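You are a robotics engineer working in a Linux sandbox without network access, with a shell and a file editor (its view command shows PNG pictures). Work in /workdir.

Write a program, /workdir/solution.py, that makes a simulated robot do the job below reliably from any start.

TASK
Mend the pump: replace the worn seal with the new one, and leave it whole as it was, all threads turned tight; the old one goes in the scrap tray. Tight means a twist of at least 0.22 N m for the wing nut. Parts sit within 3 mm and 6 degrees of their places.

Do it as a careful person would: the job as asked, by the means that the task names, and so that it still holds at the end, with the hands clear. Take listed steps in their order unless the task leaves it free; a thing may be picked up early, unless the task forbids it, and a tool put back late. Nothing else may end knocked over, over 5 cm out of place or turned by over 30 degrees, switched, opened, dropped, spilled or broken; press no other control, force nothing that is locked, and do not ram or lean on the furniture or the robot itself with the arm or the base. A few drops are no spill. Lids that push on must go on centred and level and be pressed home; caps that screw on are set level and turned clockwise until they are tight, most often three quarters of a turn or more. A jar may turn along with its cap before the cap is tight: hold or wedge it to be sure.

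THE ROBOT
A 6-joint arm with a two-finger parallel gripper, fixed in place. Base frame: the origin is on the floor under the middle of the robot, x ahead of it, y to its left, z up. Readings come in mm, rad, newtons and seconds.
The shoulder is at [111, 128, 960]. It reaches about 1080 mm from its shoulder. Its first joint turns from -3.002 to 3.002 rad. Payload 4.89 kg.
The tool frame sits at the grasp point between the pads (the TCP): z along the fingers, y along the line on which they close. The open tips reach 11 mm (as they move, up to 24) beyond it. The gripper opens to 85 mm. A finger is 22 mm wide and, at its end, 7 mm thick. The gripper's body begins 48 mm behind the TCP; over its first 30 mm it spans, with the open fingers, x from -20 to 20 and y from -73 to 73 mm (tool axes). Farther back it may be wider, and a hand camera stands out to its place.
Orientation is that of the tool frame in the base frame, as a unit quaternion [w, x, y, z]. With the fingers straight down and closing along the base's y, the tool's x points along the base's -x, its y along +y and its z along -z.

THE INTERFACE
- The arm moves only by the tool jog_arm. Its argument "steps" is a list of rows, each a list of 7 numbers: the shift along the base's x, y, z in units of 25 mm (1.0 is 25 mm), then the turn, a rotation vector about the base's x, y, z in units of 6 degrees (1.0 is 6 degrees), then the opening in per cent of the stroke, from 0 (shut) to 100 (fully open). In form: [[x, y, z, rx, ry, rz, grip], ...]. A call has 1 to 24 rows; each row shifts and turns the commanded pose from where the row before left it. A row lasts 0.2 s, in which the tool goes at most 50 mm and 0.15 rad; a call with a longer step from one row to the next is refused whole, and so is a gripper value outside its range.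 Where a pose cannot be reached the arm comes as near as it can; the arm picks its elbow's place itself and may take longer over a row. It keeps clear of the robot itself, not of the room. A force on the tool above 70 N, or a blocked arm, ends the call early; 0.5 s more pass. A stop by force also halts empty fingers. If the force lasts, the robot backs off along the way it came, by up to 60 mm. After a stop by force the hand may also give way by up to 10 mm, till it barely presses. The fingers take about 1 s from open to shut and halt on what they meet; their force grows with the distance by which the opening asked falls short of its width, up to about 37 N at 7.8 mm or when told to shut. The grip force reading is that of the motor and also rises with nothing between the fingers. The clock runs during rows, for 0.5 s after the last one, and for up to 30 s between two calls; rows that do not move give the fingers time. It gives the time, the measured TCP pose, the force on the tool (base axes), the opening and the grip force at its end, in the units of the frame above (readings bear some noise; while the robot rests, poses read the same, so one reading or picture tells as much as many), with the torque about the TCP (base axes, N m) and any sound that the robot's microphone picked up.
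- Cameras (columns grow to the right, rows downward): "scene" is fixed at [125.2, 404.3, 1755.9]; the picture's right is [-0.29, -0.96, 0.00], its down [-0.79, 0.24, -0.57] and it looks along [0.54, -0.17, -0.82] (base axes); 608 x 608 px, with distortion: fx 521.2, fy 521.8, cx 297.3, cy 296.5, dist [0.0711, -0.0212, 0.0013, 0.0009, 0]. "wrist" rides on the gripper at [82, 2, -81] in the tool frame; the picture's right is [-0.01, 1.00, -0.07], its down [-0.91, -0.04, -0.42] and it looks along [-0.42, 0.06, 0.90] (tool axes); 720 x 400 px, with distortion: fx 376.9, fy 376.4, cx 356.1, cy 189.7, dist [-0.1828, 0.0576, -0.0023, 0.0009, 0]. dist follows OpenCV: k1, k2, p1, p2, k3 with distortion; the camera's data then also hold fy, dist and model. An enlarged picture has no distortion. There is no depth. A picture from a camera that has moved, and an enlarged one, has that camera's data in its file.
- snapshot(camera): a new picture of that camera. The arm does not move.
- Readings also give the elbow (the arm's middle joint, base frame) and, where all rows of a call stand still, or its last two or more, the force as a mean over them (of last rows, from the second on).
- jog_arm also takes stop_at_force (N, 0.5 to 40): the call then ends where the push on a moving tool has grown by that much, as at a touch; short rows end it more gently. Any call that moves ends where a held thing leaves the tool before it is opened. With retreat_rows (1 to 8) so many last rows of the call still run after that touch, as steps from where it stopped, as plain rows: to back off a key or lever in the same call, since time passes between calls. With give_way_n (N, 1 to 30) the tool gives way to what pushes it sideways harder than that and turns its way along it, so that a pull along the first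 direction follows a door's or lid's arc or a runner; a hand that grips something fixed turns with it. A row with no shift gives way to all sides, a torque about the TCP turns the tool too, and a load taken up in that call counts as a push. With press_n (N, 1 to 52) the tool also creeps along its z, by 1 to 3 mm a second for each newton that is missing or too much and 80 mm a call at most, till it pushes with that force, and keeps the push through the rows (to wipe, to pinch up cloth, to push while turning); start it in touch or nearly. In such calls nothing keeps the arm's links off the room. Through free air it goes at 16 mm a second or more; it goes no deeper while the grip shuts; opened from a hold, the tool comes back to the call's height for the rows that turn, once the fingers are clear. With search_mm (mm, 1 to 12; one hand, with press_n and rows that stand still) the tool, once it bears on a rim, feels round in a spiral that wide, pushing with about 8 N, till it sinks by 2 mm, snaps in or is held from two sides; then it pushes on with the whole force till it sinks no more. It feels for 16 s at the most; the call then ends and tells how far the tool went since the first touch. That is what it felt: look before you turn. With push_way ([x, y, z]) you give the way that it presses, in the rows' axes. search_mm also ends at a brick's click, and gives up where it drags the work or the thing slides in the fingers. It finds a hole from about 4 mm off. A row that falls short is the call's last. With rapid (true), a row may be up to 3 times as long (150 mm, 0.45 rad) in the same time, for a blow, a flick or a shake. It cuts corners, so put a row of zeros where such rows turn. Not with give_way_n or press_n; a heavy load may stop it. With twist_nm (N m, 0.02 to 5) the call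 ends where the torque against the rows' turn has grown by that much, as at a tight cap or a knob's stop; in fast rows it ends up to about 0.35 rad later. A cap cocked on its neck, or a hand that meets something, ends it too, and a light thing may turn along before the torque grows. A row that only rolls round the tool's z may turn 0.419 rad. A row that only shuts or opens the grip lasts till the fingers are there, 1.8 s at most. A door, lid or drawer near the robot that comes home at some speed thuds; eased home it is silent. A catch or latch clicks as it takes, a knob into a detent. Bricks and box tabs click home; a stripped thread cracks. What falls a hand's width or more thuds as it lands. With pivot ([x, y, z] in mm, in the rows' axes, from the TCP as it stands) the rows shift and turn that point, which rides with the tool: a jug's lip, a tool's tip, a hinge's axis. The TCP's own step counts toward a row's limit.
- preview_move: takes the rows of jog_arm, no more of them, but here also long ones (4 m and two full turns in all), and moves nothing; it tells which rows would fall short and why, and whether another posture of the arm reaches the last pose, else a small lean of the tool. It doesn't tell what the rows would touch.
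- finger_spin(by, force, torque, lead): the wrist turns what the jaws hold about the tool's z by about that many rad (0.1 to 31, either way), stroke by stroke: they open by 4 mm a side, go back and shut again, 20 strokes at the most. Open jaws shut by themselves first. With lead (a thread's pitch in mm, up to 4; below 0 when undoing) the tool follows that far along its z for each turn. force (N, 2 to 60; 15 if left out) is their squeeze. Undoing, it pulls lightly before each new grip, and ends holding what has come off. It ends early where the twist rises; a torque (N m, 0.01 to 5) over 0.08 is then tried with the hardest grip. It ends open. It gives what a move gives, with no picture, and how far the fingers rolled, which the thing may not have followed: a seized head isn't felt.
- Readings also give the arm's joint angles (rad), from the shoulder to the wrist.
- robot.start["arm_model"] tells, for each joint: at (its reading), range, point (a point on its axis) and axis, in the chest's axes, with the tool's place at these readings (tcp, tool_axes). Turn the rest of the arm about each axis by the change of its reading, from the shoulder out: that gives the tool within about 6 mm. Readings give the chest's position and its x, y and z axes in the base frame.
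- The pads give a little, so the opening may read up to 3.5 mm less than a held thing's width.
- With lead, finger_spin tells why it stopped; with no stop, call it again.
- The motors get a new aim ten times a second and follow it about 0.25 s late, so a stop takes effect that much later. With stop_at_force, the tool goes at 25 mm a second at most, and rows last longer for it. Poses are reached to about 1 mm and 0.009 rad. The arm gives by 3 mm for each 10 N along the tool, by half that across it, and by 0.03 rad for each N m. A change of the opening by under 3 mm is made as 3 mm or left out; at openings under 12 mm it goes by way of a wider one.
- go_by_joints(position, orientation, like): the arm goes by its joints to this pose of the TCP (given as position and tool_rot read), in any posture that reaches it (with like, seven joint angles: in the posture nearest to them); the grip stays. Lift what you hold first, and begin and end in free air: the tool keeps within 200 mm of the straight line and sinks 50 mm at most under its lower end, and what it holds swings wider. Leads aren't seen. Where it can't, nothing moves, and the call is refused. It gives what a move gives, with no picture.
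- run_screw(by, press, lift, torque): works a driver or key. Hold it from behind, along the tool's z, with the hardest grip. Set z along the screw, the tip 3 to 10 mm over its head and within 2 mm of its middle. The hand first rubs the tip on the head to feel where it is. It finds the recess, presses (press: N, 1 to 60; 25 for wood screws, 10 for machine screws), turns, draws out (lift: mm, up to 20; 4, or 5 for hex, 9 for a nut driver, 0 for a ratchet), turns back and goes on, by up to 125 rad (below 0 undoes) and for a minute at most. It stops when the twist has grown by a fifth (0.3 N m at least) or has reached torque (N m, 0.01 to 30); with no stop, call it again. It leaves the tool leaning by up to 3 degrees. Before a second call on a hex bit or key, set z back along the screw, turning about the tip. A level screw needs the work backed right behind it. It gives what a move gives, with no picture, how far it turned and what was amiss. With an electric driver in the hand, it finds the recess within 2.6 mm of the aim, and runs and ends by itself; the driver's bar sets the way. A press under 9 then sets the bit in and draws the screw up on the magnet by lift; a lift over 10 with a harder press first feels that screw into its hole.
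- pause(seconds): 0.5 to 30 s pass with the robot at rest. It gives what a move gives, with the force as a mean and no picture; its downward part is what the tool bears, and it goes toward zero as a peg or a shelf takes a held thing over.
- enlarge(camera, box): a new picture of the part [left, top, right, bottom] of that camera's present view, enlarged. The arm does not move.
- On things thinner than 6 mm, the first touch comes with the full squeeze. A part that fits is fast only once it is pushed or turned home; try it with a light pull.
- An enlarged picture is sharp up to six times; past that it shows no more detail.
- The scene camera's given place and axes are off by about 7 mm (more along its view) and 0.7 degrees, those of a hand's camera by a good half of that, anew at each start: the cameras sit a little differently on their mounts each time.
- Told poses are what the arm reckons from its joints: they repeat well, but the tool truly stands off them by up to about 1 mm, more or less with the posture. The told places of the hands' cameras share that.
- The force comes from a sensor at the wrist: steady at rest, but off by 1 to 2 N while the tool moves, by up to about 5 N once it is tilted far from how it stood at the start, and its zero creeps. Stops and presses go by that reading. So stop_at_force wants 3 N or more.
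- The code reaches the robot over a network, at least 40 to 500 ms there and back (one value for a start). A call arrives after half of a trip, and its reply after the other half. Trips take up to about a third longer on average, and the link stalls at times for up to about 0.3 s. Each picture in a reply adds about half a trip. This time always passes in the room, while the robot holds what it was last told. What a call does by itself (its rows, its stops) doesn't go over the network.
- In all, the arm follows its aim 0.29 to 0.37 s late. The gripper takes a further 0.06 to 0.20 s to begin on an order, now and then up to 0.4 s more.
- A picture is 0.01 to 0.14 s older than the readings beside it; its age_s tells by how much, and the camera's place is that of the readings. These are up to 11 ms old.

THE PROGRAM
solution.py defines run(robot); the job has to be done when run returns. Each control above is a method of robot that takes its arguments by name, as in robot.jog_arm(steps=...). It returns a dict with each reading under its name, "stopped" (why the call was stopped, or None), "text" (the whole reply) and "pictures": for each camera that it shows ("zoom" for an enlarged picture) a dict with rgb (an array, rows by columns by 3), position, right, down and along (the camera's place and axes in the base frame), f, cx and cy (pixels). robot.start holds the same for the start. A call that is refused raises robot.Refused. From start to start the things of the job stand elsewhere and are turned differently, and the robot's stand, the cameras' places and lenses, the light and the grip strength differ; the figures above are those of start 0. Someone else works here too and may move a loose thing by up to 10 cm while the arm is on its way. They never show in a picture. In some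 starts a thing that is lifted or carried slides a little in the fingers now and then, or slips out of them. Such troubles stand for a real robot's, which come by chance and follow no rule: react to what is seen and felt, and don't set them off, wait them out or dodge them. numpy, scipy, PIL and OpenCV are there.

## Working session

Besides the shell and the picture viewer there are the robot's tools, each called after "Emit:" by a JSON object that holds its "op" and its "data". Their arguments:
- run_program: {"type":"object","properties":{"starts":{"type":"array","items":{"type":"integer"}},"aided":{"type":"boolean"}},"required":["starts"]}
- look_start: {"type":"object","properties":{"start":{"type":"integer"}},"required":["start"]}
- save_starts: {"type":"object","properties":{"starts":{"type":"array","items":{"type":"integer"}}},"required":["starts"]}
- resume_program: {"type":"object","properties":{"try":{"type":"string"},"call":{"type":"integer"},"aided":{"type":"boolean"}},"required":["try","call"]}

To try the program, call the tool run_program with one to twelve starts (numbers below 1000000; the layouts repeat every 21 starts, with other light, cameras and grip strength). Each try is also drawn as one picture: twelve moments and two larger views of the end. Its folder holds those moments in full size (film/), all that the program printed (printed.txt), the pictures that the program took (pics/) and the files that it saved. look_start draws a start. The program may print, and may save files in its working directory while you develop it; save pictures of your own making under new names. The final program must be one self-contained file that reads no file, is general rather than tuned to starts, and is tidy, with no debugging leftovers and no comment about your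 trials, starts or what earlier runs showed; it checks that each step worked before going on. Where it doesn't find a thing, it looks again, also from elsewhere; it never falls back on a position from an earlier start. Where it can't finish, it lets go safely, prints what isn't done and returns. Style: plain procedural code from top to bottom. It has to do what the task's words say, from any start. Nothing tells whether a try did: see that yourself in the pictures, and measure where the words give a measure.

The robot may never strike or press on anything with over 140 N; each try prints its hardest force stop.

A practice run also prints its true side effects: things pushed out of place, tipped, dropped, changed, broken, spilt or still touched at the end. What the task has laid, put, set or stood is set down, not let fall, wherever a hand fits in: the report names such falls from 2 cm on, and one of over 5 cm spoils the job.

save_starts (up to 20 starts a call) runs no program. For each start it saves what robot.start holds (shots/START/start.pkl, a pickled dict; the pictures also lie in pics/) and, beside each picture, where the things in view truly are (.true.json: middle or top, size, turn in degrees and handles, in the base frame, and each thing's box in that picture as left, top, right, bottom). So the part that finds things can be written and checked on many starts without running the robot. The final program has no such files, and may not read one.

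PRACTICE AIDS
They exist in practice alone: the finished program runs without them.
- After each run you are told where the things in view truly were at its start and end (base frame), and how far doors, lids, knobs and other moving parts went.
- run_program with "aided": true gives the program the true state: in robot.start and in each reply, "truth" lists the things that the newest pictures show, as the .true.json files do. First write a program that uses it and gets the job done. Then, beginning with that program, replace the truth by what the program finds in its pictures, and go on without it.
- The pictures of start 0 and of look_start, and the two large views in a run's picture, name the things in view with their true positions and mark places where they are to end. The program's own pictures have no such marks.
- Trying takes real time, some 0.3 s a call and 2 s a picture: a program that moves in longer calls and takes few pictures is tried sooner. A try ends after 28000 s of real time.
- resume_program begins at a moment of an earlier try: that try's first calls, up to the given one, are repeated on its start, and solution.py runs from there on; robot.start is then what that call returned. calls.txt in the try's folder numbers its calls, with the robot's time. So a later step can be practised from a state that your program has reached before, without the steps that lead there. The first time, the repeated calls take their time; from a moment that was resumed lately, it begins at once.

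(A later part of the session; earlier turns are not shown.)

Emit:
{"op": "run_program", "data": {"starts": [0,1,2,3,4,5,6,7,8,9,10,11], "aided": true}}

```text
start 0: the program ran to its end; ended at 32 s after 20 calls; force stops 0; side effects: none; picture: runs/011_start0/film.png
truly, at the start (base frame, mm): pool pump motor middle [609.0, 415.0, 838.0], turned -69.0 degrees; new seal middle [874.0, 371.0, 752.0], turned 120.0 degrees; brass impeller middle [605.0, 414.0, 911.0], turned -69.0 degrees; pump casing middle [600.0, 412.0, 910.0], turned -69.0 degrees; wing nut middle [664.0, 436.0, 935.0], turned -69.0 degrees; wing nut middle [557.0, 454.0, 936.0], turned 61.0 degrees; wing nut middle [595.0, 352.0, 935.0], turned -69.0 degrees; tray top [722.0, 578.0, 746.0], turned -50.0 degrees
truly, at the end (base frame, mm): pool pump motor middle [609.0, 415.0, 838.0], turned -69.0 degrees; new seal middle [874.0, 371.0, 752.0], turned 120.0 degrees; brass impeller middle [605.0, 414.0, 911.0], turned -69.0 degrees; pump casing middle [600.0, 412.0, 910.0], turned -69.0 degrees; wing nut middle [664.0, 436.0, 935.0], turned -69.0 degrees; wing nut middle [557.0, 454.0, 936.0], turned 61.0 degrees; wing nut middle [595.0, 352.0, 935.0], turned -69.0 degrees; tray top [722.0, 578.0, 746.0], turned -50.0 degrees; scrap tray middle [722.0, 578.0, 754.0], turned -50.0 degrees; seal card middle [863.0, 353.0, 743.0], turned -6.0 degrees
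start rt 0 t 0.0 P [ 445.5   -9.5 1235.1] lean 0.1 yaw -0.0 q4 1.57 q6 -22 F [0.3, -0.1, -0.3] T [0.0, 0.05, 0.0] w 85.1 g 0.1 
go rt 1 t 2.2 P [ 633.8  176.  1179.5] lean 5.9 yaw 17.0 q4 1.33 q6 -13 F [-0.2, 0.0, 0.3] T [0.01, -0.03, 0.01] w 85.1 g 0.2 
go rt 3 t 4.0 P [ 644.1  135.9 1179.4] lean 6.1 yaw 13.1 q4 1.33 q6 -14 F [-0.6, 0.2, 0.8] T [-0.02, -0.06, 0.0] w 85.1 g 0.1 
go rt 5 t 7.1 P [ 537.8  363.1 1179.5] lean 6.1 yaw 37.3 q4 1.33 q6 -13 F [0.3, -0.1, 0.9] T [0.0, 0.06, 0.02] w 85.1 g 0.0 
go rt 7 t 10.0 P [ 349.3  525.9 1180. ] lean 6.2 yaw 61.1 q4 1.33 q6 -14 F [0.2, 0.3, 0.8] T [-0.03, 0.04, 0.0] w 85.1 g 0.2 
go rt 8 t 12.8 P [ 552.7  387.2 1054.4] lean 0.4 yaw 26.1 q4 1.45 q6 -0 F [-0.5, 0.1, 0.6] T [-0.03, -0.1, 0.01] w 85.1 g 0.1 
go rt 11 t 17.8 P [ 597.7  408.8 1009. ] lean 0.2 yaw 174.7 q4 1.37 q6 -149 F [-0.4, 0.2, 0.2] T [-0.03, -0.06, 0.01] w 85.1 g 0.1 
go rt 13 t 21.1 P [ 592.5  429.7 1008.6] lean 0.2 yaw 101.8 q4 1.34 q6 -74 F [-0.3, -0.3, 0.0] T [0.05, -0.06, -0.01] w 85.1 g 0.1 
go rt 15 t 24.5 P [ 615.   395.6 1003.8] lean 0.1 yaw 24.1 q4 1.36 q6 0 F [-0.1, 0.2, -0.1] T [-0.03, -0.02, 0.01] w 85.1 g 0.0 
go rt 17 t 27.7 P [ 587.7  416.7 1014.3] lean 0.3 yaw -47.6 q4 1.37 q6 74 F [0.0, -0.1, -0.2] T [0.03, -0.01, 0.0] w 85.1 g 0.1 
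go rt 18 t 31.0 P [ 606.3  402.7 1004.6] lean 0.3 yaw -124.1 q4 1.37 q6 149 F [-0.6, 0.1, -0.1] T [-0.03, -0.1, 0.01] w 85.1 g 0.0

start 1: the program ran to its end; ended at 29 s after 20 calls; force stops 0; side effects: none; picture: runs/011_start1/film.png
truly, at the start (base frame, mm): pool pump motor middle [805.0, 371.0, 835.0], turned -69.0 degrees; new seal middle [889.0, 147.0, 755.0], turned -42.0 degrees; pump casing middle [796.0, 368.0, 903.0], turned -69.0 degrees; wing nut middle [856.0, 391.0, 928.0], turned 122.0 degrees; wing nut middle [756.0, 407.0, 926.0], turned -69.0 degrees; wing nut middle [792.0, 312.0, 928.0], turned 73.0 degrees; tray top [621.0, 509.0, 749.0], turned -52.0 degrees
truly, at the end (base frame, mm): pool pump motor middle [805.0, 371.0, 835.0], turned -69.0 degrees; new seal middle [889.0, 147.0, 755.0], turned -42.0 degrees; brass impeller middle [801.0, 370.0, 904.0], turned -69.0 degrees; pump casing middle [796.0, 368.0, 903.0], turned -69.0 degrees; wing nut middle [856.0, 391.0, 928.0], turned 122.0 degrees; wing nut middle [756.0, 407.0, 926.0], turned -69.0 degrees; wing nut middle [792.0, 312.0, 928.0], turned 73.0 degrees; tray top [621.0, 509.0, 749.0], turned -52.0 degrees; scrap tray middle [621.0, 509.0, 757.0], turned -52.0 degrees; seal card middle [913.0, 153.0, 747.0], turned -20.0 degrees; pump leaflet middle [1187.0, 431.0, 873.0], turned -43.0 degrees
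start rt 0 t 0.0 P [ 293.3  372.8 1201. ] lean 0.0 yaw -0.0 q4 1.57 q6 40 F [-0.2, 0.1, 0.1] T [0.0, -0.02, 0.0] w 85.1 g 0.1 
go rt 2 t 3.4 P [ 615.   226.2 1180.5] lean 6.0 yaw 22.2 q4 1.33 q6 -13 F [0.3, 0.0, 0.9] T [-0.01, 0.07, 0.02] w 85.1 g 0.0 
go rt 4 t 6.2 P [ 658.8   25.9 1180.3] lean 6.3 yaw 2.5 q4 1.33 q6 -14 F [0.0, 0.8, 0.6] T [-0.13, 0.0, 0.0] w 85.1 g 0.1 
go rt 6 t 8.5 P [ 597.   268.2 1180.7] lean 5.9 yaw 26.5 q4 1.33 q6 -13 F [0.0, -0.7, 0.4] T [0.08, -0.01, 0.03] w 85.1 g 0.0 
go rt 7 t 11.6 P [ 441.6  462.7 1180.4] lean 6.1 yaw 50.2 q4 1.33 q6 -13 F [-0.6, -0.1, 0.3] T [0.01, -0.11, 0.02] w 85.1 g 0.0 
go rt 9 t 14.3 P [ 744.2  351.2 1045. ] lean 0.2 yaw 17.4 q4 0.91 q6 -0 F [0.0, -0.2, 0.7] T [0.0, -0.01, 0.02] w 85.1 g 0.1 
go rt 11 t 18.7 P [793.4 366.  999.4] lean 0.3 yaw 166.3 q4 0.73 q6 -149 F [-0.4, 0.4, 0.7] T [-0.06, -0.07, 0.01] w 85.1 g 0.0 
go rt 13 t 21.4 P [791.2 386.3 999.7] lean 0.3 yaw 92.9 q4 0.68 q6 -74 F [0.0, -0.3, 0.8] T [0.02, -0.01, 0.02] w 85.1 g 0.1 
go rt 15 t 24.2 P [808.4 350.2 995.2] lean 0.1 yaw 15.7 q4 0.70 q6 0 F [-0.4, 0.3, 0.7] T [-0.05, -0.05, 0.01] w 85.1 g 0.1 
go rt 16 t 26.8 P [ 784.6  375.2 1004.7] lean 0.1 yaw -56.7 q4 0.74 q6 75 F [0.2, -0.1, 0.5] T [0.02, 0.02, 0.01] w 85.1 g 0.1 
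go rt 18 t 29.4 P [800.5 358.7 994.5] lean 0.3 yaw -132.4 q4 0.73 q6 149 F [-0.5, 0.8, 0.9] T [-0.11, -0.08, 0.03] w 85.1 g 0.1

start 2: the program ran to its end; ended at 26 s after 20 calls; force stops 0; side effects: none; picture: runs/011_start2/film.png
truly, at the start (base frame, mm): pool pump motor middle [865.0, 303.0, 830.0], turned -34.0 degrees; new seal middle [888.0, 85.0, 752.0], turned 147.0 degrees; pump casing middle [860.0, 296.0, 895.0], turned -34.0 degrees; wing nut middle [894.0, 347.0, 917.0], turned 120.0 degrees; wing nut middle [807.0, 304.0, 918.0], turned -131.0 degrees; wing nut middle [888.0, 250.0, 918.0], turned -58.0 degrees; tray top [652.0, 215.0, 747.0], turned -155.0 degrees
truly, at the end (base frame, mm): pool pump motor middle [865.0, 303.0, 830.0], turned -34.0 degrees; new seal middle [888.0, 85.0, 752.0], turned 147.0 degrees; brass impeller middle [863.0, 301.0, 896.0], turned -34.0 degrees; pump casing middle [860.0, 296.0, 895.0], turned -34.0 degrees; wing nut middle [894.0, 347.0, 917.0], turned 120.0 degrees; wing nut middle [807.0, 304.0, 918.0], turned -131.0 degrees; wing nut middle [888.0, 250.0, 918.0], turned -58.0 degrees; tray top [652.0, 215.0, 747.0], turned -155.0 degrees; pump leaflet middle [1115.0, 339.0, 884.0], turned -53.0 degrees; seal card middle [899.0, 101.0, 744.0], turned -58.0 degrees; scrap tray middle [652.0, 215.0, 755.0], turned -155.0 degrees
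start rt 0 t 0.0 P [ 573.8  -78.6 1133.6] lean 0.0 yaw -0.0 q4 1.57 q6 -24 F [0.2, 0.2, 0.2] T [-0.03, 0.03, 0.0] w 85.2 g 0.1 
go rt 1 t 1.7 P [ 656.7   60.7 1179.9] lean 5.8 yaw 5.8 q4 1.33 q6 -13 F [0.1, 0.4, -0.7] T [-0.04, -0.02, 0.0] w 85.2 g 0.1 
go rt 2 t 3.1 P [ 658.5  -37.2 1179.8] lean 6.0 yaw -3.3 q4 1.33 q6 -14 F [0.0, 0.3, -0.1] T [-0.05, 0.0, -0.01] w 85.2 g 0.0 
go rt 3 t 5.4 P [ 622.5  210.4 1179.9] lean 6.3 yaw 20.2 q4 1.33 q6 -13 F [-0.2, 0.2, -0.2] T [-0.03, -0.02, 0.0] w 85.2 g 0.1 
go rt 5 t 7.6 P [ 487.8  421.  1180. ] lean 6.1 yaw 44.6 q4 1.33 q6 -13 F [0.1, -0.2, 0.4] T [0.04, 0.03, 0.01] w 85.2 g 0.1 
go rt 7 t 10.5 P [ 804.4  287.5 1034.6] lean 0.1 yaw 11.5 q4 0.78 q6 -0 F [-0.2, -0.5, -0.4] T [0.06, -0.03, 0.0] w 85.2 g 0.0 
go rt 9 t 14.9 P [853.2 298.6 988.9] lean 0.2 yaw 160.7 q4 0.55 q6 -149 F [-0.1, -0.2, 0.2] T [0.02, -0.02, 0.0] w 85.2 g 0.0 
go rt 11 t 17.5 P [854.1 319.4 988.9] lean 0.3 yaw 87.2 q4 0.47 q6 -74 F [1.0, 0.0, -0.6] T [0.01, 0.13, -0.01] w 85.2 g 0.0 
go rt 12 t 20.3 P [867.5 280.8 984.1] lean 0.3 yaw 10.2 q4 0.51 q6 -0 F [0.8, -0.2, 0.0] T [0.03, 0.12, 0.01] w 85.2 g 0.2 
go rt 14 t 22.8 P [846.7 307.2 993.6] lean 0.3 yaw -62.4 q4 0.56 q6 75 F [0.5, -0.8, -0.1] T [0.12, 0.05, 0.0] w 85.2 g 0.0 
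go rt 15 t 25.4 P [860.5 289.2 984.1] lean 0.4 yaw -138.1 q4 0.53 q6 149 F [0.2, -0.4, -0.3] T [0.06, 0.04, 0.0] w 85.2 g 0.0

start 3: the program ran to its end; ended at 29 s after 20 calls; force stops 0; side effects: none; picture: runs/011_start3/film.png
truly, at the start (base frame, mm): pool pump motor middle [845.0, -21.0, 823.0], turned -45.0 degrees; new seal middle [1038.0, -3.0, 741.0], turned 116.0 degrees; pump casing middle [838.0, -27.0, 893.0], turned -45.0 degrees; wing nut middle [885.0, 19.0, 916.0], turned -45.0 degrees; wing nut middle [784.0, -8.0, 916.0], turned -45.0 degrees; wing nut middle [858.0, -81.0, 916.0], turned -45.0 degrees; tray top [771.0, 205.0, 735.0], turned 0.0 degrees
truly, at the end (base frame, mm): pool pump motor middle [845.0, -21.0, 823.0], turned -45.0 degrees; new seal middle [1038.0, -3.0, 741.0], turned 116.0 degrees; brass impeller middle [842.0, -23.0, 894.0], turned -45.0 degrees; pump casing middle [838.0, -27.0, 893.0], turned -45.0 degrees; wing nut middle [885.0, 19.0, 916.0], turned -45.0 degrees; wing nut middle [784.0, -8.0, 916.0], turned -45.0 degrees; wing nut middle [858.0, -81.0, 916.0], turned -45.0 degrees; tray top [771.0, 205.0, 735.0], turned 0.0 degrees; seal card middle [1026.0, 0.0, 732.0], turned -49.0 degrees; scrap tray middle [771.0, 205.0, 743.0], turned 0.0 degrees; pump leaflet middle [1135.0, 199.0, 863.0], turned -55.0 degrees
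start rt 0 t 0.0 P [ 434.7 -353.  1214.6] lean 0.2 yaw 0.1 q4 1.36 q6 -58 F [0.0, -0.1, 0.2] T [0.0, 0.0, 0.0] w 85.3 g 0.1 
go rt 1 t 2.9 P [ 660.2   16.8 1181.1] lean 5.7 yaw 1.6 q4 1.32 q6 -13 F [-1.8, -0.1, 0.0] T [0.0, -0.23, -0.03] w 85.3 g 0.1 
go rt 3 t 5.4 P [ 599.9 -261.3 1180.2] lean 6.1 yaw -25.9 q4 1.33 q6 -13 F [-1.2, 0.5, 0.1] T [-0.06, -0.12, -0.03] w 85.3 g 0.1 
go rt 5 t 8.0 P [ 660.   -17.9 1180.4] lean 6.2 yaw -1.8 q4 1.33 q6 -13 F [-1.1, -0.7, 0.8] T [0.09, -0.11, -0.01] w 85.3 g 0.1 
go rt 6 t 10.4 P [ 614.8  229.2 1180.8] lean 5.8 yaw 22.5 q4 1.32 q6 -13 F [-0.3, -0.1, -0.4] T [0.02, -0.05, -0.03] w 85.3 g 0.0 
go rt 8 t 13.1 P [ 784.   -11.2 1033.5] lean 0.3 yaw -11.6 q4 1.15 q6 -0 F [-1.1, -0.1, -0.2] T [0.01, -0.13, -0.02] w 85.3 g 0.1 
go rt 10 t 17.6 P [832.5 -21.9 989.1] lean 0.3 yaw 137.7 q4 1.00 q6 -149 F [-0.6, 0.2, -0.8] T [-0.04, -0.07, -0.01] w 85.3 g 0.0 
go rt 12 t 20.5 P [841.6  -3.2 988.5] lean 0.2 yaw 64.5 q4 0.97 q6 -75 F [-0.1, -0.2, 0.0] T [0.03, 0.01, -0.02] w 85.3 g 0.1 
go rt 13 t 23.5 P [838.6 -42.7 984.3] lean 0.3 yaw -13.2 q4 0.99 q6 0 F [0.2, -0.4, -0.3] T [0.06, 0.06, -0.02] w 85.3 g 0.0 
go rt 15 t 26.2 P [830.1  -9.8 993. ] lean 0.2 yaw -85.5 q4 1.02 q6 75 F [-0.4, -0.6, 0.1] T [0.08, -0.04, -0.02] w 85.3 g 0.1 
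go rt 17 t 28.8 P [834.6 -32.4 983.9] lean 0.0 yaw -161.2 q4 1.01 q6 149 F [-0.5, 0.5, 0.1] T [-0.08, -0.03, -0.01] w 85.3 g 0.1

start 4: the program ran to its end; ended at 30 s after 20 calls; force stops 0; side effects: none; picture: runs/011_start4/film.png
truly, at the start (base frame, mm): pool pump motor middle [805.0, 427.0, 824.0], turned -72.0 degrees; new seal middle [1007.0, 195.0, 750.0], turned -42.0 degrees; pump casing middle [797.0, 424.0, 886.0], turned -72.0 degrees; wing nut middle [852.0, 442.0, 907.0], turned -72.0 degrees; wing nut middle [762.0, 462.0, 908.0], turned -35.0 degrees; wing nut middle [790.0, 373.0, 908.0], turned -41.0 degrees; tray top [658.0, 577.0, 746.0], turned -44.0 degrees
truly, at the end (base frame, mm): pool pump motor middle [805.0, 427.0, 824.0], turned -72.0 degrees; new seal middle [1007.0, 195.0, 750.0], turned -42.0 degrees; brass impeller middle [801.0, 426.0, 887.0], turned -72.0 degrees; pump casing middle [797.0, 424.0, 886.0], turned -72.0 degrees; wing nut middle [852.0, 442.0, 907.0], turned -72.0 degrees; wing nut middle [762.0, 462.0, 908.0], turned -35.0 degrees; wing nut middle [790.0, 373.0, 908.0], turned -41.0 degrees; tray top [658.0, 577.0, 746.0], turned -44.0 degrees; scrap tray middle [658.0, 577.0, 754.0], turned -44.0 degrees; seal card middle [1004.0, 207.0, 743.0], turned -49.0 degrees; pump leaflet middle [1148.0, 442.0, 875.0], turned -42.0 degrees
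start rt 0 t 0.0 P [ 182.3  438.1 1199.8] lean 0.1 yaw -0.1 q4 1.54 q6 57 F [0.1, 0.0, 0.2] T [0.0, 0.01, 0.0] w 85.2 g 0.0 
go rt 1 t 3.5 P [ 632.2  181.8 1180.5] lean 5.9 yaw 17.9 q4 1.33 q6 -14 F [0.2, 0.3, -0.1] T [-0.07, 0.06, -0.01] w 85.2 g 0.0 
go rt 3 t 5.3 P [ 657.    60.  1180.4] lean 6.0 yaw 6.0 q4 1.33 q6 -14 F [-0.2, -0.1, 0.9] T [-0.01, 0.01, 0.0] w 85.2 g 0.0 
go rt 5 t 7.8 P [ 580.7  298.7 1180.4] lean 5.9 yaw 29.7 q4 1.33 q6 -13 F [-0.1, 0.1, 0.3] T [-0.02, -0.01, -0.01] w 85.2 g 0.0 
go rt 7 t 10.5 P [ 413.7  484.4 1180.2] lean 6.2 yaw 53.8 q4 1.33 q6 -13 F [0.2, -0.3, -0.3] T [0.04, 0.02, 0.0] w 85.2 g 0.1 
go rt 9 t 13.5 P [ 746.6  403.8 1023. ] lean 0.2 yaw 20.7 q4 0.81 q6 0 F [0.1, 0.2, 0.0] T [-0.04, 0.03, -0.01] w 85.2 g 0.1 
go rt 11 t 18.2 P [793.2 422.5 977.6] lean 0.3 yaw 169.9 q4 0.60 q6 -149 F [0.6, 0.2, -0.2] T [-0.03, 0.08, 0.01] w 85.2 g 0.1 
go rt 13 t 21.0 P [790.3 443.2 978.3] lean 0.2 yaw 96.7 q4 0.53 q6 -74 F [0.0, -0.4, -0.2] T [0.05, 0.0, 0.0] w 85.2 g 0.1 
go rt 15 t 24.0 P [809.9 407.1 972.6] lean 0.3 yaw 19.3 q4 0.56 q6 0 F [0.2, -0.2, 0.1] T [0.02, 0.05, 0.0] w 85.2 g 0.0 
go rt 17 t 26.8 P [784.6 430.1 983.3] lean 0.1 yaw -52.9 q4 0.61 q6 74 F [0.6, -0.3, 0.3] T [0.03, 0.07, -0.01] w 85.2 g 0.0 
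go rt 19 t 29.6 P [801.  414.5 973.6] lean 0.4 yaw -128.6 q4 0.59 q6 149 F [0.5, -0.6, 0.3] T [0.06, 0.08, 0.01] w 85.2 g 0.0

start 5: the program ran to its end; ended at 29 s after 20 calls; force stops 0; side effects: none; picture: runs/011_start5/film.png
truly, at the start (base frame, mm): pool pump motor middle [880.0, 236.0, 834.0], turned -68.0 degrees; new seal middle [935.0, 88.0, 750.0], turned 178.0 degrees; pump casing middle [871.0, 233.0, 904.0], turned -68.0 degrees; wing nut middle [932.0, 258.0, 929.0], turned 68.0 degrees; wing nut middle [829.0, 272.0, 927.0], turned -68.0 degrees; wing nut middle [868.0, 175.0, 928.0], turned -164.0 degrees; tray top [714.0, 510.0, 745.0], turned -62.0 degrees
truly, at the end (base frame, mm): pool pump motor middle [880.0, 236.0, 834.0], turned -68.0 degrees; new seal middle [935.0, 88.0, 750.0], turned 178.0 degrees; brass impeller middle [876.0, 235.0, 905.0], turned -68.0 degrees; pump casing middle [871.0, 233.0, 904.0], turned -68.0 degrees; wing nut middle [932.0, 258.0, 929.0], turned 68.0 degrees; wing nut middle [829.0, 272.0, 927.0], turned -68.0 degrees; wing nut middle [868.0, 175.0, 928.0], turned -164.0 degrees; tray top [714.0, 510.0, 745.0], turned -62.0 degrees; seal card middle [937.0, 75.0, 742.0], turned -49.0 degrees; pump leaflet middle [1173.0, 342.0, 879.0], turned -52.0 degrees; scrap tray middle [714.0, 510.0, 753.0], turned -62.0 degrees
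start rt 0 t 0.0 P [ 315.1  436.5 1136.2] lean 0.0 yaw -0.0 q4 1.60 q6 44 F [0.0, 0.1, 0.0] T [-0.02, 0.0, 0.0] w 85.1 g 0.1 
go rt 1 t 3.0 P [ 562.6  327.6 1180.3] lean 6.2 yaw 33.1 q4 1.33 q6 -13 F [0.3, -0.1, 0.8] T [0.01, 0.04, -0.01] w 85.1 g 0.1 
go rt 3 t 6.0 P [ 653.4  -84.5 1180.1] lean 6.0 yaw -7.9 q4 1.33 q6 -14 F [0.1, 0.0, 0.5] T [-0.01, 0.02, -0.01] w 85.1 g 0.1 
go rt 5 t 8.3 P [ 635.7  166.7 1180.2] lean 6.1 yaw 15.9 q4 1.33 q6 -13 F [0.4, -0.4, 0.8] T [0.06, 0.03, 0.02] w 85.1 g 0.1 
go rt 7 t 11.4 P [ 518.9  385.5 1180.5] lean 6.1 yaw 39.9 q4 1.33 q6 -13 F [0.0, -0.2, 0.3] T [0.02, -0.01, 0.0] w 85.1 g 0.0 
go rt 9 t 14.4 P [ 817.5  226.3 1044.5] lean 0.3 yaw 7.1 q4 0.79 q6 -0 F [-0.2, 0.4, 0.2] T [-0.08, -0.02, 0.0] w 85.1 g 0.1 
go rt 11 t 18.8 P [ 867.7  234.7 1001.1] lean 0.2 yaw 156.1 q4 0.57 q6 -149 F [-0.6, -0.2, 0.3] T [0.01, -0.1, -0.02] w 85.1 g 0.1 
go rt 13 t 21.4 P [ 870.   254.1 1000. ] lean 0.1 yaw 82.8 q4 0.51 q6 -74 F [-0.9, 0.1, 0.7] T [-0.02, -0.14, 0.01] w 85.1 g 0.1 
go rt 14 t 24.2 P [880.1 214.9 995.3] lean 0.3 yaw 5.5 q4 0.52 q6 0 F [0.3, 0.2, 0.2] T [-0.04, 0.05, -0.02] w 85.1 g 0.1 
go rt 16 t 26.8 P [ 861.3  242.8 1004.6] lean 0.2 yaw -67.2 q4 0.59 q6 75 F [-0.5, -0.3, 0.2] T [0.05, -0.09, -0.01] w 85.1 g 0.0 
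go rt 17 t 29.4 P [873.5 224.  995.1] lean 0.2 yaw -142.7 q4 0.57 q6 149 F [-0.3, 0.7, 0.7] T [-0.11, -0.05, -0.02] w 85.1 g 0.0

start 6: the program ran to its end; ended at 29 s after 20 calls; force stops 0; side effects: none; picture: runs/011_start6/film.png
truly, at the start (base frame, mm): pool pump motor middle [797.0, 199.0, 825.0], turned -69.0 degrees; new seal middle [968.0, -122.0, 750.0], turned 101.0 degrees; pump casing middle [790.0, 196.0, 889.0], turned -69.0 degrees; wing nut middle [846.0, 217.0, 912.0], turned 145.0 degrees; wing nut middle [752.0, 233.0, 911.0], turned -69.0 degrees; wing nut middle [785.0, 144.0, 911.0], turned -69.0 degrees; tray top [709.0, 418.0, 745.0], turned -67.0 degrees
truly, at the end (base frame, mm): pool pump motor middle [797.0, 199.0, 825.0], turned -69.0 degrees; new seal middle [968.0, -122.0, 750.0], turned 101.0 degrees; brass impeller middle [794.0, 198.0, 890.0], turned -69.0 degrees; pump casing middle [790.0, 196.0, 889.0], turned -69.0 degrees; wing nut middle [846.0, 217.0, 912.0], turned 145.0 degrees; wing nut middle [752.0, 233.0, 911.0], turned -69.0 degrees; wing nut middle [785.0, 144.0, 911.0], turned -69.0 degrees; tray top [709.0, 418.0, 745.0], turned -67.0 degrees; scrap tray middle [709.0, 418.0, 753.0], turned -67.0 degrees; seal card middle [977.0, -126.0, 742.0], turned -66.0 degrees; pump leaflet middle [1158.0, -9.0, 865.0], turned -55.0 degrees
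start rt 0 t 0.0 P [ 499.1  125.8 1165.5] lean 0.0 yaw -0.0 q4 1.63 q6 -1 F [0.2, 0.1, -0.2] T [-0.02, 0.02, 0.0] w 85.2 g 0.0 
go rt 1 t 1.6 P [ 628.7  192.4 1179.5] lean 5.9 yaw 18.6 q4 1.33 q6 -13 F [-0.1, 0.1, -0.1] T [-0.02, -0.05, -0.02] w 85.2 g 0.1 
go rt 2 t 4.3 P [ 652.4  -94.4 1180.2] lean 6.0 yaw -9.0 q4 1.33 q6 -14 F [0.1, 0.2, 0.2] T [-0.04, 0.02, -0.01] w 85.2 g 0.1 
go rt 4 t 6.8 P [ 639.   155.9 1179.6] lean 5.9 yaw 15.0 q4 1.33 q6 -13 F [-0.1, -0.1, 0.2] T [0.02, -0.05, 0.01] w 85.2 g 0.0 
go rt 6 t 9.3 P [ 524.6  378.6 1180.2] lean 6.0 yaw 39.5 q4 1.33 q6 -14 F [-0.6, 0.0, -0.3] T [0.04, -0.11, -0.02] w 85.2 g 0.0 
go rt 8 t 12.0 P [ 733.6  191.9 1026.4] lean 0.1 yaw 4.9 q4 1.25 q6 -0 F [-0.5, 0.0, 0.1] T [0.0, -0.08, 0.0] w 85.2 g 0.0 
go rt 11 t 16.7 P [784.1 195.7 981.5] lean 0.4 yaw 154.2 q4 1.12 q6 -149 F [-0.5, 0.1, 0.2] T [-0.01, -0.07, 0.01] w 85.2 g 0.0 
go rt 13 t 19.6 P [787.4 216.  981. ] lean 0.1 yaw 80.9 q4 1.09 q6 -74 F [-0.3, 0.0, 0.3] T [0.01, -0.05, 0.0] w 85.2 g 0.0 
go rt 15 t 22.8 P [796.5 177.4 976.1] lean 0.2 yaw 3.6 q4 1.11 q6 -0 F [-0.2, 0.3, 0.2] T [-0.04, -0.02, 0.0] w 85.2 g 0.0 
go rt 17 t 25.7 P [778.2 205.9 986. ] lean 0.1 yaw -68.8 q4 1.14 q6 74 F [-0.1, -0.1, -0.2] T [0.01, -0.04, -0.01] w 85.2 g 0.1 
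go rt 19 t 28.6 P [789.7 187.2 976. ] lean 0.1 yaw -145.1 q4 1.12 q6 149 F [-0.4, 0.3, 0.0] T [-0.03, -0.06, 0.0] w 85.2 g 0.1

start 7: the program ran to its end; ended at 28 s after 20 calls; force stops 0; side effects: none; picture: runs/011_start7/film.png
truly, at the start (base frame, mm): pool pump motor middle [805.0, 197.0, 833.0], turned 3.0 degrees; new seal middle [963.0, 15.0, 754.0], turned -72.0 degrees; pump casing middle [805.0, 188.0, 899.0], turned 3.0 degrees; wing nut middle [802.0, 251.0, 922.0], turned 167.0 degrees; wing nut middle [756.0, 162.0, 923.0], turned 59.0 degrees; wing nut middle [856.0, 167.0, 923.0], turned 18.0 degrees; tray top [676.0, 460.0, 749.0], turned -63.0 degrees
truly, at the end (base frame, mm): pool pump motor middle [805.0, 197.0, 833.0], turned 3.0 degrees; new seal middle [963.0, 15.0, 754.0], turned -72.0 degrees; brass impeller middle [805.0, 193.0, 900.0], turned 3.0 degrees; pump casing middle [805.0, 188.0, 899.0], turned 3.0 degrees; wing nut middle [802.0, 251.0, 922.0], turned 167.0 degrees; wing nut middle [756.0, 162.0, 923.0], turned 59.0 degrees; wing nut middle [856.0, 167.0, 923.0], turned 18.0 degrees; tray top [676.0, 460.0, 749.0], turned -63.0 degrees; seal card middle [983.0, 29.0, 746.0], turned -81.0 degrees; scrap tray middle [676.0, 460.0, 757.0], turned -63.0 degrees; pump leaflet middle [1177.0, 207.0, 870.0], turned -35.0 degrees
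start rt 0 t 0.0 P [ 403.1 -228.3 1153.9] lean 0.0 yaw -0.0 q4 1.75 q6 -53 F [-0.2, 0.1, 0.4] T [-0.02, -0.02, 0.0] w 85.0 g 0.0 
go rt 1 t 2.7 P [ 658.8   40.7 1179.7] lean 5.9 yaw 4.0 q4 1.33 q6 -14 F [0.3, -0.2, -0.5] T [0.01, 0.02, 0.02] w 85.0 g 0.1 
go rt 3 t 4.5 P [ 651.  -100.4 1180. ] lean 6.0 yaw -9.4 q4 1.33 q6 -14 F [0.3, 0.6, 0.2] T [-0.11, 0.07, 0.01] w 85.0 g 0.0 
go rt 4 t 6.8 P [ 640.7  151.3 1179.7] lean 6.0 yaw 14.3 q4 1.33 q6 -13 F [0.4, -0.6, -0.6] T [0.09, 0.03, 0.0] w 85.0 g 0.1 
go rt 6 t 9.4 P [ 527.8  374.8 1180.1] lean 6.0 yaw 38.6 q4 1.33 q6 -13 F [0.5, -1.0, 0.0] T [0.15, 0.08, 0.03] w 85.0 g 0.1 
go rt 8 t 11.9 P [ 745.7  188.2 1039.2] lean 0.3 yaw 4.8 q4 1.18 q6 -0 F [0.4, 0.1, -0.5] T [-0.02, 0.06, 0.01] w 85.0 g 0.1 
go rt 10 t 16.5 P [795.6 192.5 994.1] lean 0.3 yaw 153.7 q4 1.05 q6 -149 F [-0.1, 0.8, -1.0] T [-0.13, 0.0, 0.01] w 85.0 g 0.0 
go rt 12 t 19.2 P [798.9 213.2 993.9] lean 0.1 yaw 80.6 q4 1.02 q6 -74 F [0.3, -0.6, 0.4] T [0.08, 0.07, 0.03] w 85.0 g 0.1 
go rt 14 t 22.2 P [807.  174.  989.6] lean 0.1 yaw 2.9 q4 1.04 q6 0 F [-0.5, 0.2, -0.5] T [-0.04, -0.05, 0.01] w 85.0 g 0.1 
go rt 16 t 24.9 P [790.4 202.5 998.7] lean 0.2 yaw -69.4 q4 1.06 q6 75 F [0.6, -0.5, -0.4] T [0.06, 0.09, 0.0] w 85.0 g 0.0 
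go rt 18 t 27.7 P [801.5 183.4 989.2] lean 0.1 yaw -145.3 q4 1.05 q6 149 F [0.0, 1.0, -0.3] T [-0.16, 0.01, 0.02] w 85.0 g 0.0

start 8: the program ran to its end; ended at 33 s after 20 calls; force stops 0; side effects: none; picture: runs/011_start8/film.png
truly, at the start (base frame, mm): pool pump motor middle [794.0, -43.0, 839.0], turned -64.0 degrees; new seal middle [991.0, -116.0, 757.0], turned -22.0 degrees; brass impeller middle [791.0, -45.0, 908.0], turned -64.0 degrees; pump casing middle [786.0, -47.0, 907.0], turned -64.0 degrees; wing nut middle [844.0, -19.0, 931.0], turned 56.0 degrees; wing nut middle [742.0, -12.0, 932.0], turned -49.0 degrees; wing nut middle [787.0, -104.0, 930.0], turned -64.0 degrees; tray top [738.0, 337.0, 752.0], turned -61.0 degrees
truly, at the end (base frame, mm): pool pump motor middle [794.0, -43.0, 839.0], turned -64.0 degrees; new seal middle [991.0, -116.0, 757.0], turned -22.0 degrees; brass impeller middle [791.0, -45.0, 908.0], turned -64.0 degrees; pump casing middle [786.0, -47.0, 907.0], turned -64.0 degrees; wing nut middle [844.0, -19.0, 931.0], turned 56.0 degrees; wing nut middle [742.0, -12.0, 932.0], turned -49.0 degrees; wing nut middle [787.0, -104.0, 930.0], turned -64.0 degrees; tray top [738.0, 337.0, 752.0], turned -61.0 degrees; seal card middle [975.0, -109.0, 749.0], turned -28.0 degrees; pump leaflet middle [1119.0, 144.0, 878.0], turned -50.0 degrees
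start rt 0 t 0.0 P [ 494.7  172.3 1232.8] lean 0.0 yaw -0.0 q4 1.42 q6 5 F [-0.1, 0.2, -0.3] T [-0.03, 0.01, 0.0] w 85.2 g 0.0 
go rt 1 t 1.6 P [ 636.7  165.1 1180. ] lean 5.7 yaw 15.8 q4 1.32 q6 -13 F [0.1, -0.7, -0.2] T [0.08, 0.01, 0.01] w 85.2 g 0.0 
go rt 3 t 5.2 P [ 592.1 -277.6 1180.4] lean 6.1 yaw -27.4 q4 1.33 q6 -14 F [-0.2, 0.0, -0.6] T [0.0, -0.04, 0.0] w 85.2 g 0.0 
go rt 5 t 7.8 P [ 658.9  -36.1 1179.5] lean 6.1 yaw -3.4 q4 1.33 q6 -13 F [-0.1, 0.1, -0.6] T [-0.02, -0.04, 0.01] w 85.2 g 0.0 
go rt 7 t 11.2 P [ 622.   210.5 1180. ] lean 6.3 yaw 20.4 q4 1.33 q6 -13 F [0.2, 0.0, -1.0] T [0.0, 0.02, 0.0] w 85.2 g 0.0 
go rt 9 t 15.2 P [ 733.   -29.9 1047.3] lean 0.0 yaw -14.0 q4 1.30 q6 0 F [-0.4, 0.4, 0.0] T [-0.04, -0.05, 0.01] w 85.2 g 0.0 
go rt 12 t 20.0 P [ 782.1  -42.2 1002.2] lean 0.3 yaw 135.2 q4 1.21 q6 -149 F [-0.7, -0.2, -0.2] T [0.03, -0.1, -0.01] w 85.2 g 0.0 
go rt 14 t 23.0 P [ 792.1  -24.8 1002.3] lean 0.0 yaw 62.0 q4 1.17 q6 -74 F [-0.4, -0.3, -0.5] T [0.04, -0.07, 0.0] w 85.2 g 0.0 
go rt 15 t 26.1 P [786.8 -64.4 997.2] lean 0.1 yaw -15.9 q4 1.19 q6 0 F [-0.5, 0.4, -0.2] T [-0.05, -0.06, 0.0] w 85.2 g 0.0 
go rt 18 t 29.1 P [ 779.7  -31.4 1006.6] lean 0.1 yaw -87.7 q4 1.21 q6 75 F [0.2, -0.4, -0.6] T [0.06, 0.01, 0.0] w 85.2 g 0.1 
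go rt 19 t 32.2 P [784.2 -53.1 996.7] lean 0.3 yaw -163.9 q4 1.20 q6 149 F [-0.4, 0.2, -0.2] T [-0.02, -0.04, 0.0] w 85.2 g 0.0

start 9: the program ran to its end; ended at 26 s after 20 calls; force stops 0; side effects: none; picture: runs/011_start9/film.png
truly, at the start (base frame, mm): pool pump motor middle [714.0, 405.0, 836.0], turned -89.0 degrees; new seal middle [1000.0, 265.0, 758.0], turned -49.0 degrees; pump casing middle [706.0, 404.0, 901.0], turned -89.0 degrees; wing nut middle [767.0, 406.0, 925.0], turned 84.0 degrees; wing nut middle [682.0, 453.0, 924.0], turned -14.0 degrees; wing nut middle [684.0, 355.0, 925.0], turned 130.0 degrees; tray top [587.0, 604.0, 753.0], turned -30.0 degrees
truly, at the end (base frame, mm): pool pump motor middle [714.0, 405.0, 836.0], turned -89.0 degrees; new seal middle [1000.0, 265.0, 758.0], turned -49.0 degrees; brass impeller middle [711.0, 404.0, 902.0], turned -89.0 degrees; pump casing middle [706.0, 404.0, 901.0], turned -89.0 degrees; wing nut middle [767.0, 406.0, 925.0], turned 84.0 degrees; wing nut middle [682.0, 453.0, 924.0], turned -14.0 degrees; wing nut middle [684.0, 355.0, 925.0], turned 130.0 degrees; tray top [587.0, 604.0, 753.0], turned -30.0 degrees; scrap tray middle [587.0, 604.0, 761.0], turned -30.0 degrees; pump leaflet middle [1088.0, 483.0, 889.0], turned -37.0 degrees; seal card middle [1021.0, 265.0, 750.0], turned -34.0 degrees
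start rt 0 t 0.0 P [ 591.6  171.1 1148.3] lean 0.0 yaw -0.0 q4 1.43 q6 4 F [0.0, -0.2, -0.2] T [0.03, -0.01, 0.0] w 85.0 g 0.0 
go rt 1 t 2.0 P [ 537.5  364.1 1180.2] lean 5.9 yaw 37.1 q4 1.33 q6 -13 F [-0.7, -0.4, 0.8] T [0.04, -0.1, 0.01] w 85.0 g 0.1 
go rt 3 t 4.5 P [ 654.2   81.8 1180.1] lean 6.0 yaw 7.9 q4 1.33 q6 -14 F [0.1, 0.0, 0.3] T [-0.01, 0.0, -0.01] w 85.0 g 0.1 
go rt 4 t 6.7 P [ 568.9  318.1 1180. ] lean 5.8 yaw 31.6 q4 1.33 q6 -13 F [-0.9, -0.4, 0.5] T [0.06, -0.13, 0.0] w 85.0 g 0.1 
go rt 6 t 9.0 P [ 396.   497.2 1180.3] lean 6.0 yaw 55.9 q4 1.33 q6 -13 F [-0.3, -0.1, 0.5] T [0.0, -0.05, 0.01] w 85.0 g 0.0 
go rt 8 t 11.4 P [ 655.2  382.6 1040.4] lean 0.1 yaw 21.8 q4 1.19 q6 0 F [-0.6, -0.1, 0.4] T [0.0, -0.09, 0.0] w 85.0 g 0.1 
go rt 10 t 15.8 P [701.9 401.4 995.6] lean 0.0 yaw 171.1 q4 1.07 q6 -149 F [-0.5, -0.7, -0.2] T [0.09, -0.09, 0.0] w 85.0 g 0.0 
go rt 11 t 18.3 P [699.4 421.8 994.5] lean 0.1 yaw 97.9 q4 1.03 q6 -75 F [-0.7, -0.9, 0.1] T [0.11, -0.11, 0.0] w 85.0 g 0.0 
go rt 13 t 21.1 P [718.6 386.9 990.2] lean 0.1 yaw 20.5 q4 1.05 q6 -0 F [-0.3, -0.2, 0.0] T [0.01, -0.03, 0.0] w 85.0 g 0.1 
go rt 15 t 23.7 P [ 693.5  409.1 1000.3] lean 0.1 yaw -51.8 q4 1.08 q6 74 F [-0.3, -1.0, 0.1] T [0.14, -0.06, 0.0] w 85.0 g 0.1 
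go rt 16 t 26.3 P [709.3 394.  990. ] lean 0.3 yaw -127.9 q4 1.07 q6 149 F [-0.9, -0.4, 0.6] T [0.03, -0.13, 0.0] w 85.0 g 0.1

start 10: the program ran to its end; ended at 29 s after 20 calls; force stops 0; side effects: none; picture: runs/011_start10/film.png
truly, at the start (base frame, mm): pool pump motor middle [667.0, 576.0, 832.0], turned -23.0 degrees; new seal middle [761.0, 490.0, 755.0], turned -151.0 degrees; pump casing middle [663.0, 568.0, 897.0], turned -23.0 degrees; wing nut middle [687.0, 625.0, 920.0], turned -130.0 degrees; wing nut middle [610.0, 566.0, 919.0], turned -23.0 degrees; wing nut middle [699.0, 529.0, 919.0], turned -152.0 degrees; tray top [428.0, 731.0, 750.0], turned -48.0 degrees
truly, at the end (base frame, mm): pool pump motor middle [667.0, 576.0, 832.0], turned -23.0 degrees; new seal middle [761.0, 490.0, 755.0], turned -151.0 degrees; brass impeller middle [665.0, 573.0, 898.0], turned -23.0 degrees; pump casing middle [663.0, 568.0, 897.0], turned -23.0 degrees; wing nut middle [687.0, 625.0, 920.0], turned -130.0 degrees; wing nut middle [610.0, 566.0, 919.0], turned -23.0 degrees; wing nut middle [699.0, 529.0, 919.0], turned -152.0 degrees; tray top [428.0, 731.0, 750.0], turned -48.0 degrees; seal card middle [767.0, 484.0, 747.0], turned -17.0 degrees; pump leaflet middle [952.0, 625.0, 889.0], turned -32.0 degrees; scrap tray middle [428.0, 731.0, 759.0], turned -48.0 degrees
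start rt 0 t 0.0 P [ 281.8  363.  1205.7] lean 0.0 yaw -0.0 q4 1.58 q6 40 F [-0.2, 0.0, 0.0] T [-0.01, -0.03, 0.0] w 85.1 g 0.0 
go rt 1 t 2.2 P [ 431.7  470.6 1179.9] lean 5.8 yaw 51.6 q4 1.33 q6 -13 F [-0.5, -0.5, 0.2] T [0.07, -0.05, -0.01] w 85.1 g 0.1 
go rt 3 t 4.9 P [ 626.   199.  1179.5] lean 6.1 yaw 19.3 q4 1.33 q6 -13 F [-0.4, 0.4, -0.6] T [-0.07, -0.04, -0.01] w 85.1 g 0.0 
go rt 5 t 7.2 P [ 495.4  412.6 1179.5] lean 6.0 yaw 43.4 q4 1.33 q6 -13 F [0.2, -0.3, -0.3] T [0.04, 0.04, 0.01] w 85.1 g 0.0 
go rt 6 t 9.7 P [ 289.5  554.8 1179.6] lean 6.3 yaw 67.3 q4 1.33 q6 -13 F [0.0, 0.0, 0.1] T [0.02, 0.01, -0.02] w 85.1 g 0.1 
go rt 8 t 12.4 P [ 616.7  539.1 1035.1] lean 0.4 yaw 34.3 q4 0.90 q6 -0 F [0.0, 0.0, 0.3] T [-0.02, 0.0, 0.01] w 85.1 g 0.1 
go rt 10 t 17.0 P [658.1 568.3 989.9] lean 0.2 yaw -177.0 q4 0.72 q6 -149 F [-0.1, -0.2, 0.2] T [0.01, -0.02, 0.01] w 85.1 g 0.0 
go rt 12 t 19.9 P [650.8 586.7 989.5] lean 0.1 yaw 110.1 q4 0.67 q6 -75 F [0.3, -0.5, 0.2] T [0.09, 0.06, -0.03] w 85.1 g 0.1 
go rt 14 t 22.8 P [676.6 557.5 984.8] lean 0.2 yaw 32.6 q4 0.70 q6 0 F [-0.7, 0.4, 0.3] T [-0.07, -0.08, -0.02] w 85.1 g 0.0 
go rt 15 t 25.6 P [647.9 573.  995.1] lean 0.3 yaw -39.7 q4 0.74 q6 75 F [0.8, -0.3, -0.2] T [0.04, 0.14, -0.02] w 85.1 g 0.1 
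go rt 17 t 28.3 P [668.  562.  984.8] lean 0.1 yaw -115.7 q4 0.72 q6 149 F [-0.3, -0.2, 0.1] T [0.02, -0.02, 0.0] w 85.1 g 0.0

start 11: the program ran to its end; ended at 27 s after 20 calls; force stops 0; side effects: none; picture: runs/011_start11/film.png
truly, at the start (base frame, mm): pool pump motor middle [797.0, 347.0, 831.0], turned -75.0 degrees; new seal middle [855.0, 117.0, 751.0], turned 103.0 degrees; pump casing middle [788.0, 345.0, 898.0], turned -75.0 degrees; wing nut middle [849.0, 361.0, 921.0], turned -75.0 degrees; wing nut middle [752.0, 387.0, 921.0], turned -123.0 degrees; wing nut middle [778.0, 290.0, 921.0], turned -75.0 degrees; tray top [578.0, 557.0, 745.0], turned -38.0 degrees
truly, at the end (base frame, mm): pool pump motor middle [797.0, 347.0, 831.0], turned -75.0 degrees; new seal middle [855.0, 117.0, 751.0], turned 103.0 degrees; brass impeller middle [793.0, 346.0, 899.0], turned -75.0 degrees; pump casing middle [788.0, 345.0, 898.0], turned -75.0 degrees; wing nut middle [849.0, 361.0, 921.0], turned -75.0 degrees; wing nut middle [752.0, 387.0, 921.0], turned -123.0 degrees; wing nut middle [778.0, 290.0, 921.0], turned -75.0 degrees; tray top [578.0, 557.0, 745.0], turned -38.0 degrees; pump leaflet middle [1007.0, 456.0, 865.0], turned -41.0 degrees; seal card middle [868.0, 104.0, 743.0], turned -17.0 degrees; scrap tray middle [578.0, 557.0, 753.0], turned -38.0 degrees
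start rt 0 t 0.0 P [ 559.7   41.4 1199.9] lean 0.2 yaw 0.1 q4 1.44 q6 -11 F [0.1, 0.0, -0.3] T [0.0, 0.01, -0.01] w 85.2 g 0.1 
go rt 1 t 1.8 P [ 620.4  214.1 1179.6] lean 5.7 yaw 20.8 q4 1.33 q6 -13 F [-0.2, 0.3, -0.3] T [-0.03, -0.06, 0.0] w 85.2 g 0.0 
go rt 2 t 3.8 P [ 659.6   12.4 1180. ] lean 5.7 yaw 1.2 q4 1.33 q6 -14 F [0.1, 0.8, 0.6] T [-0.12, 0.03, 0.0] w 85.2 g 0.0 
go rt 4 t 6.2 P [ 602.2  256.  1180.1] lean 6.0 yaw 25.2 q4 1.33 q6 -13 F [-0.2, 0.4, 0.3] T [-0.04, -0.03, -0.01] w 85.2 g 0.0 
go rt 6 t 8.5 P [ 451.2  455.2 1179.6] lean 5.9 yaw 49.2 q4 1.33 q6 -13 F [-0.4, 0.2, 0.0] T [-0.01, -0.06, 0.0] w 85.2 g 0.0 
go rt 8 t 11.2 P [ 735.8  329.4 1038.8] lean 0.3 yaw 15.6 q4 1.01 q6 0 F [0.2, 0.9, -0.1] T [-0.13, 0.01, 0.01] w 85.2 g 0.1 
go rt 10 t 15.7 P [784.5 344.  993.4] lean 0.2 yaw 164.7 q4 0.85 q6 -149 F [-0.1, 0.7, 0.6] T [-0.1, -0.03, 0.01] w 85.2 g 0.1 
go rt 12 t 18.4 P [782.8 364.8 993.4] lean 0.1 yaw 91.8 q4 0.81 q6 -75 F [-0.2, 0.5, 0.2] T [-0.06, -0.04, 0.01] w 85.2 g 0.0 
go rt 14 t 21.3 P [799.2 327.6 988.7] lean 0.2 yaw 14.4 q4 0.83 q6 -0 F [0.6, 1.0, 0.8] T [-0.15, 0.08, 0.0] w 85.2 g 0.0 
go rt 16 t 24.1 P [776.8 351.9 998.4] lean 0.1 yaw -58.2 q4 0.86 q6 74 F [0.3, 0.7, -0.6] T [-0.09, 0.03, 0.0] w 85.2 g 0.1 
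go rt 18 t 26.8 P [792.  335.5 988.5] lean 0.3 yaw -133.8 q4 0.85 q6 149 F [0.0, 0.8, -0.6] T [-0.12, 0.0, 0.02] w 85.2 g 0.1
```

```bash
cd /workdir; for d in runs/01[1-9]* runs/02*; do echo $d $(stat -c %y $d/data.pkl) $(tail -1 $d/printed.txt | cut -c1-30); done
```

```text
runs/011_start0 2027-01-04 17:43:25.410907461 +0000 go rt 18 t 31.0 P [ 606.3 402
runs/011_start1 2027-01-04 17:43:25.518907466 +0000 go rt 18 t 29.4 P [800.5 358.7
runs/011_start10 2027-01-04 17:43:24.226907411 +0000 go rt 17 t 28.3 P [668. 562.
runs/011_start11 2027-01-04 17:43:37.842907986 +0000 go rt 18 t 26.8 P [792. 335.5
runs/011_start2 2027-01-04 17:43:49.958908497 +0000 go rt 15 t 25.4 P [860.5 289.2
runs/011_start3 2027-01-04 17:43:52.343056037 +0000 go rt 17 t 28.8 P [834.6 -32.4
runs/011_start4 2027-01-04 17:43:39.942908074 +0000 go rt 19 t 29.6 P [801. 414.5
runs/011_start5 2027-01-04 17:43:50.346908513 +0000 go rt 17 t 29.4 P [873.5 224.
runs/011_start6 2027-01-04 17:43:39.622908061 +0000 go rt 19 t 28.6 P [789.7 187.2
runs/011_start7 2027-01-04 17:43:39.766908067 +0000 go rt 18 t 27.7 P [801.5 183.4
runs/011_start8 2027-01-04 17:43:25.722907475 +0000 go rt 19 t 32.2 P [784.2 -53.1
runs/011_start9 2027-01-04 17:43:50.995401323 +0000 go rt 16 t 26.3 P [709.3 394.
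runs/02*stat: cannot statx 'runs/02*/data.pkl': No such file or directory
tail: cannot open 'runs/02*/printed.txt' for reading: No such file or directory
```

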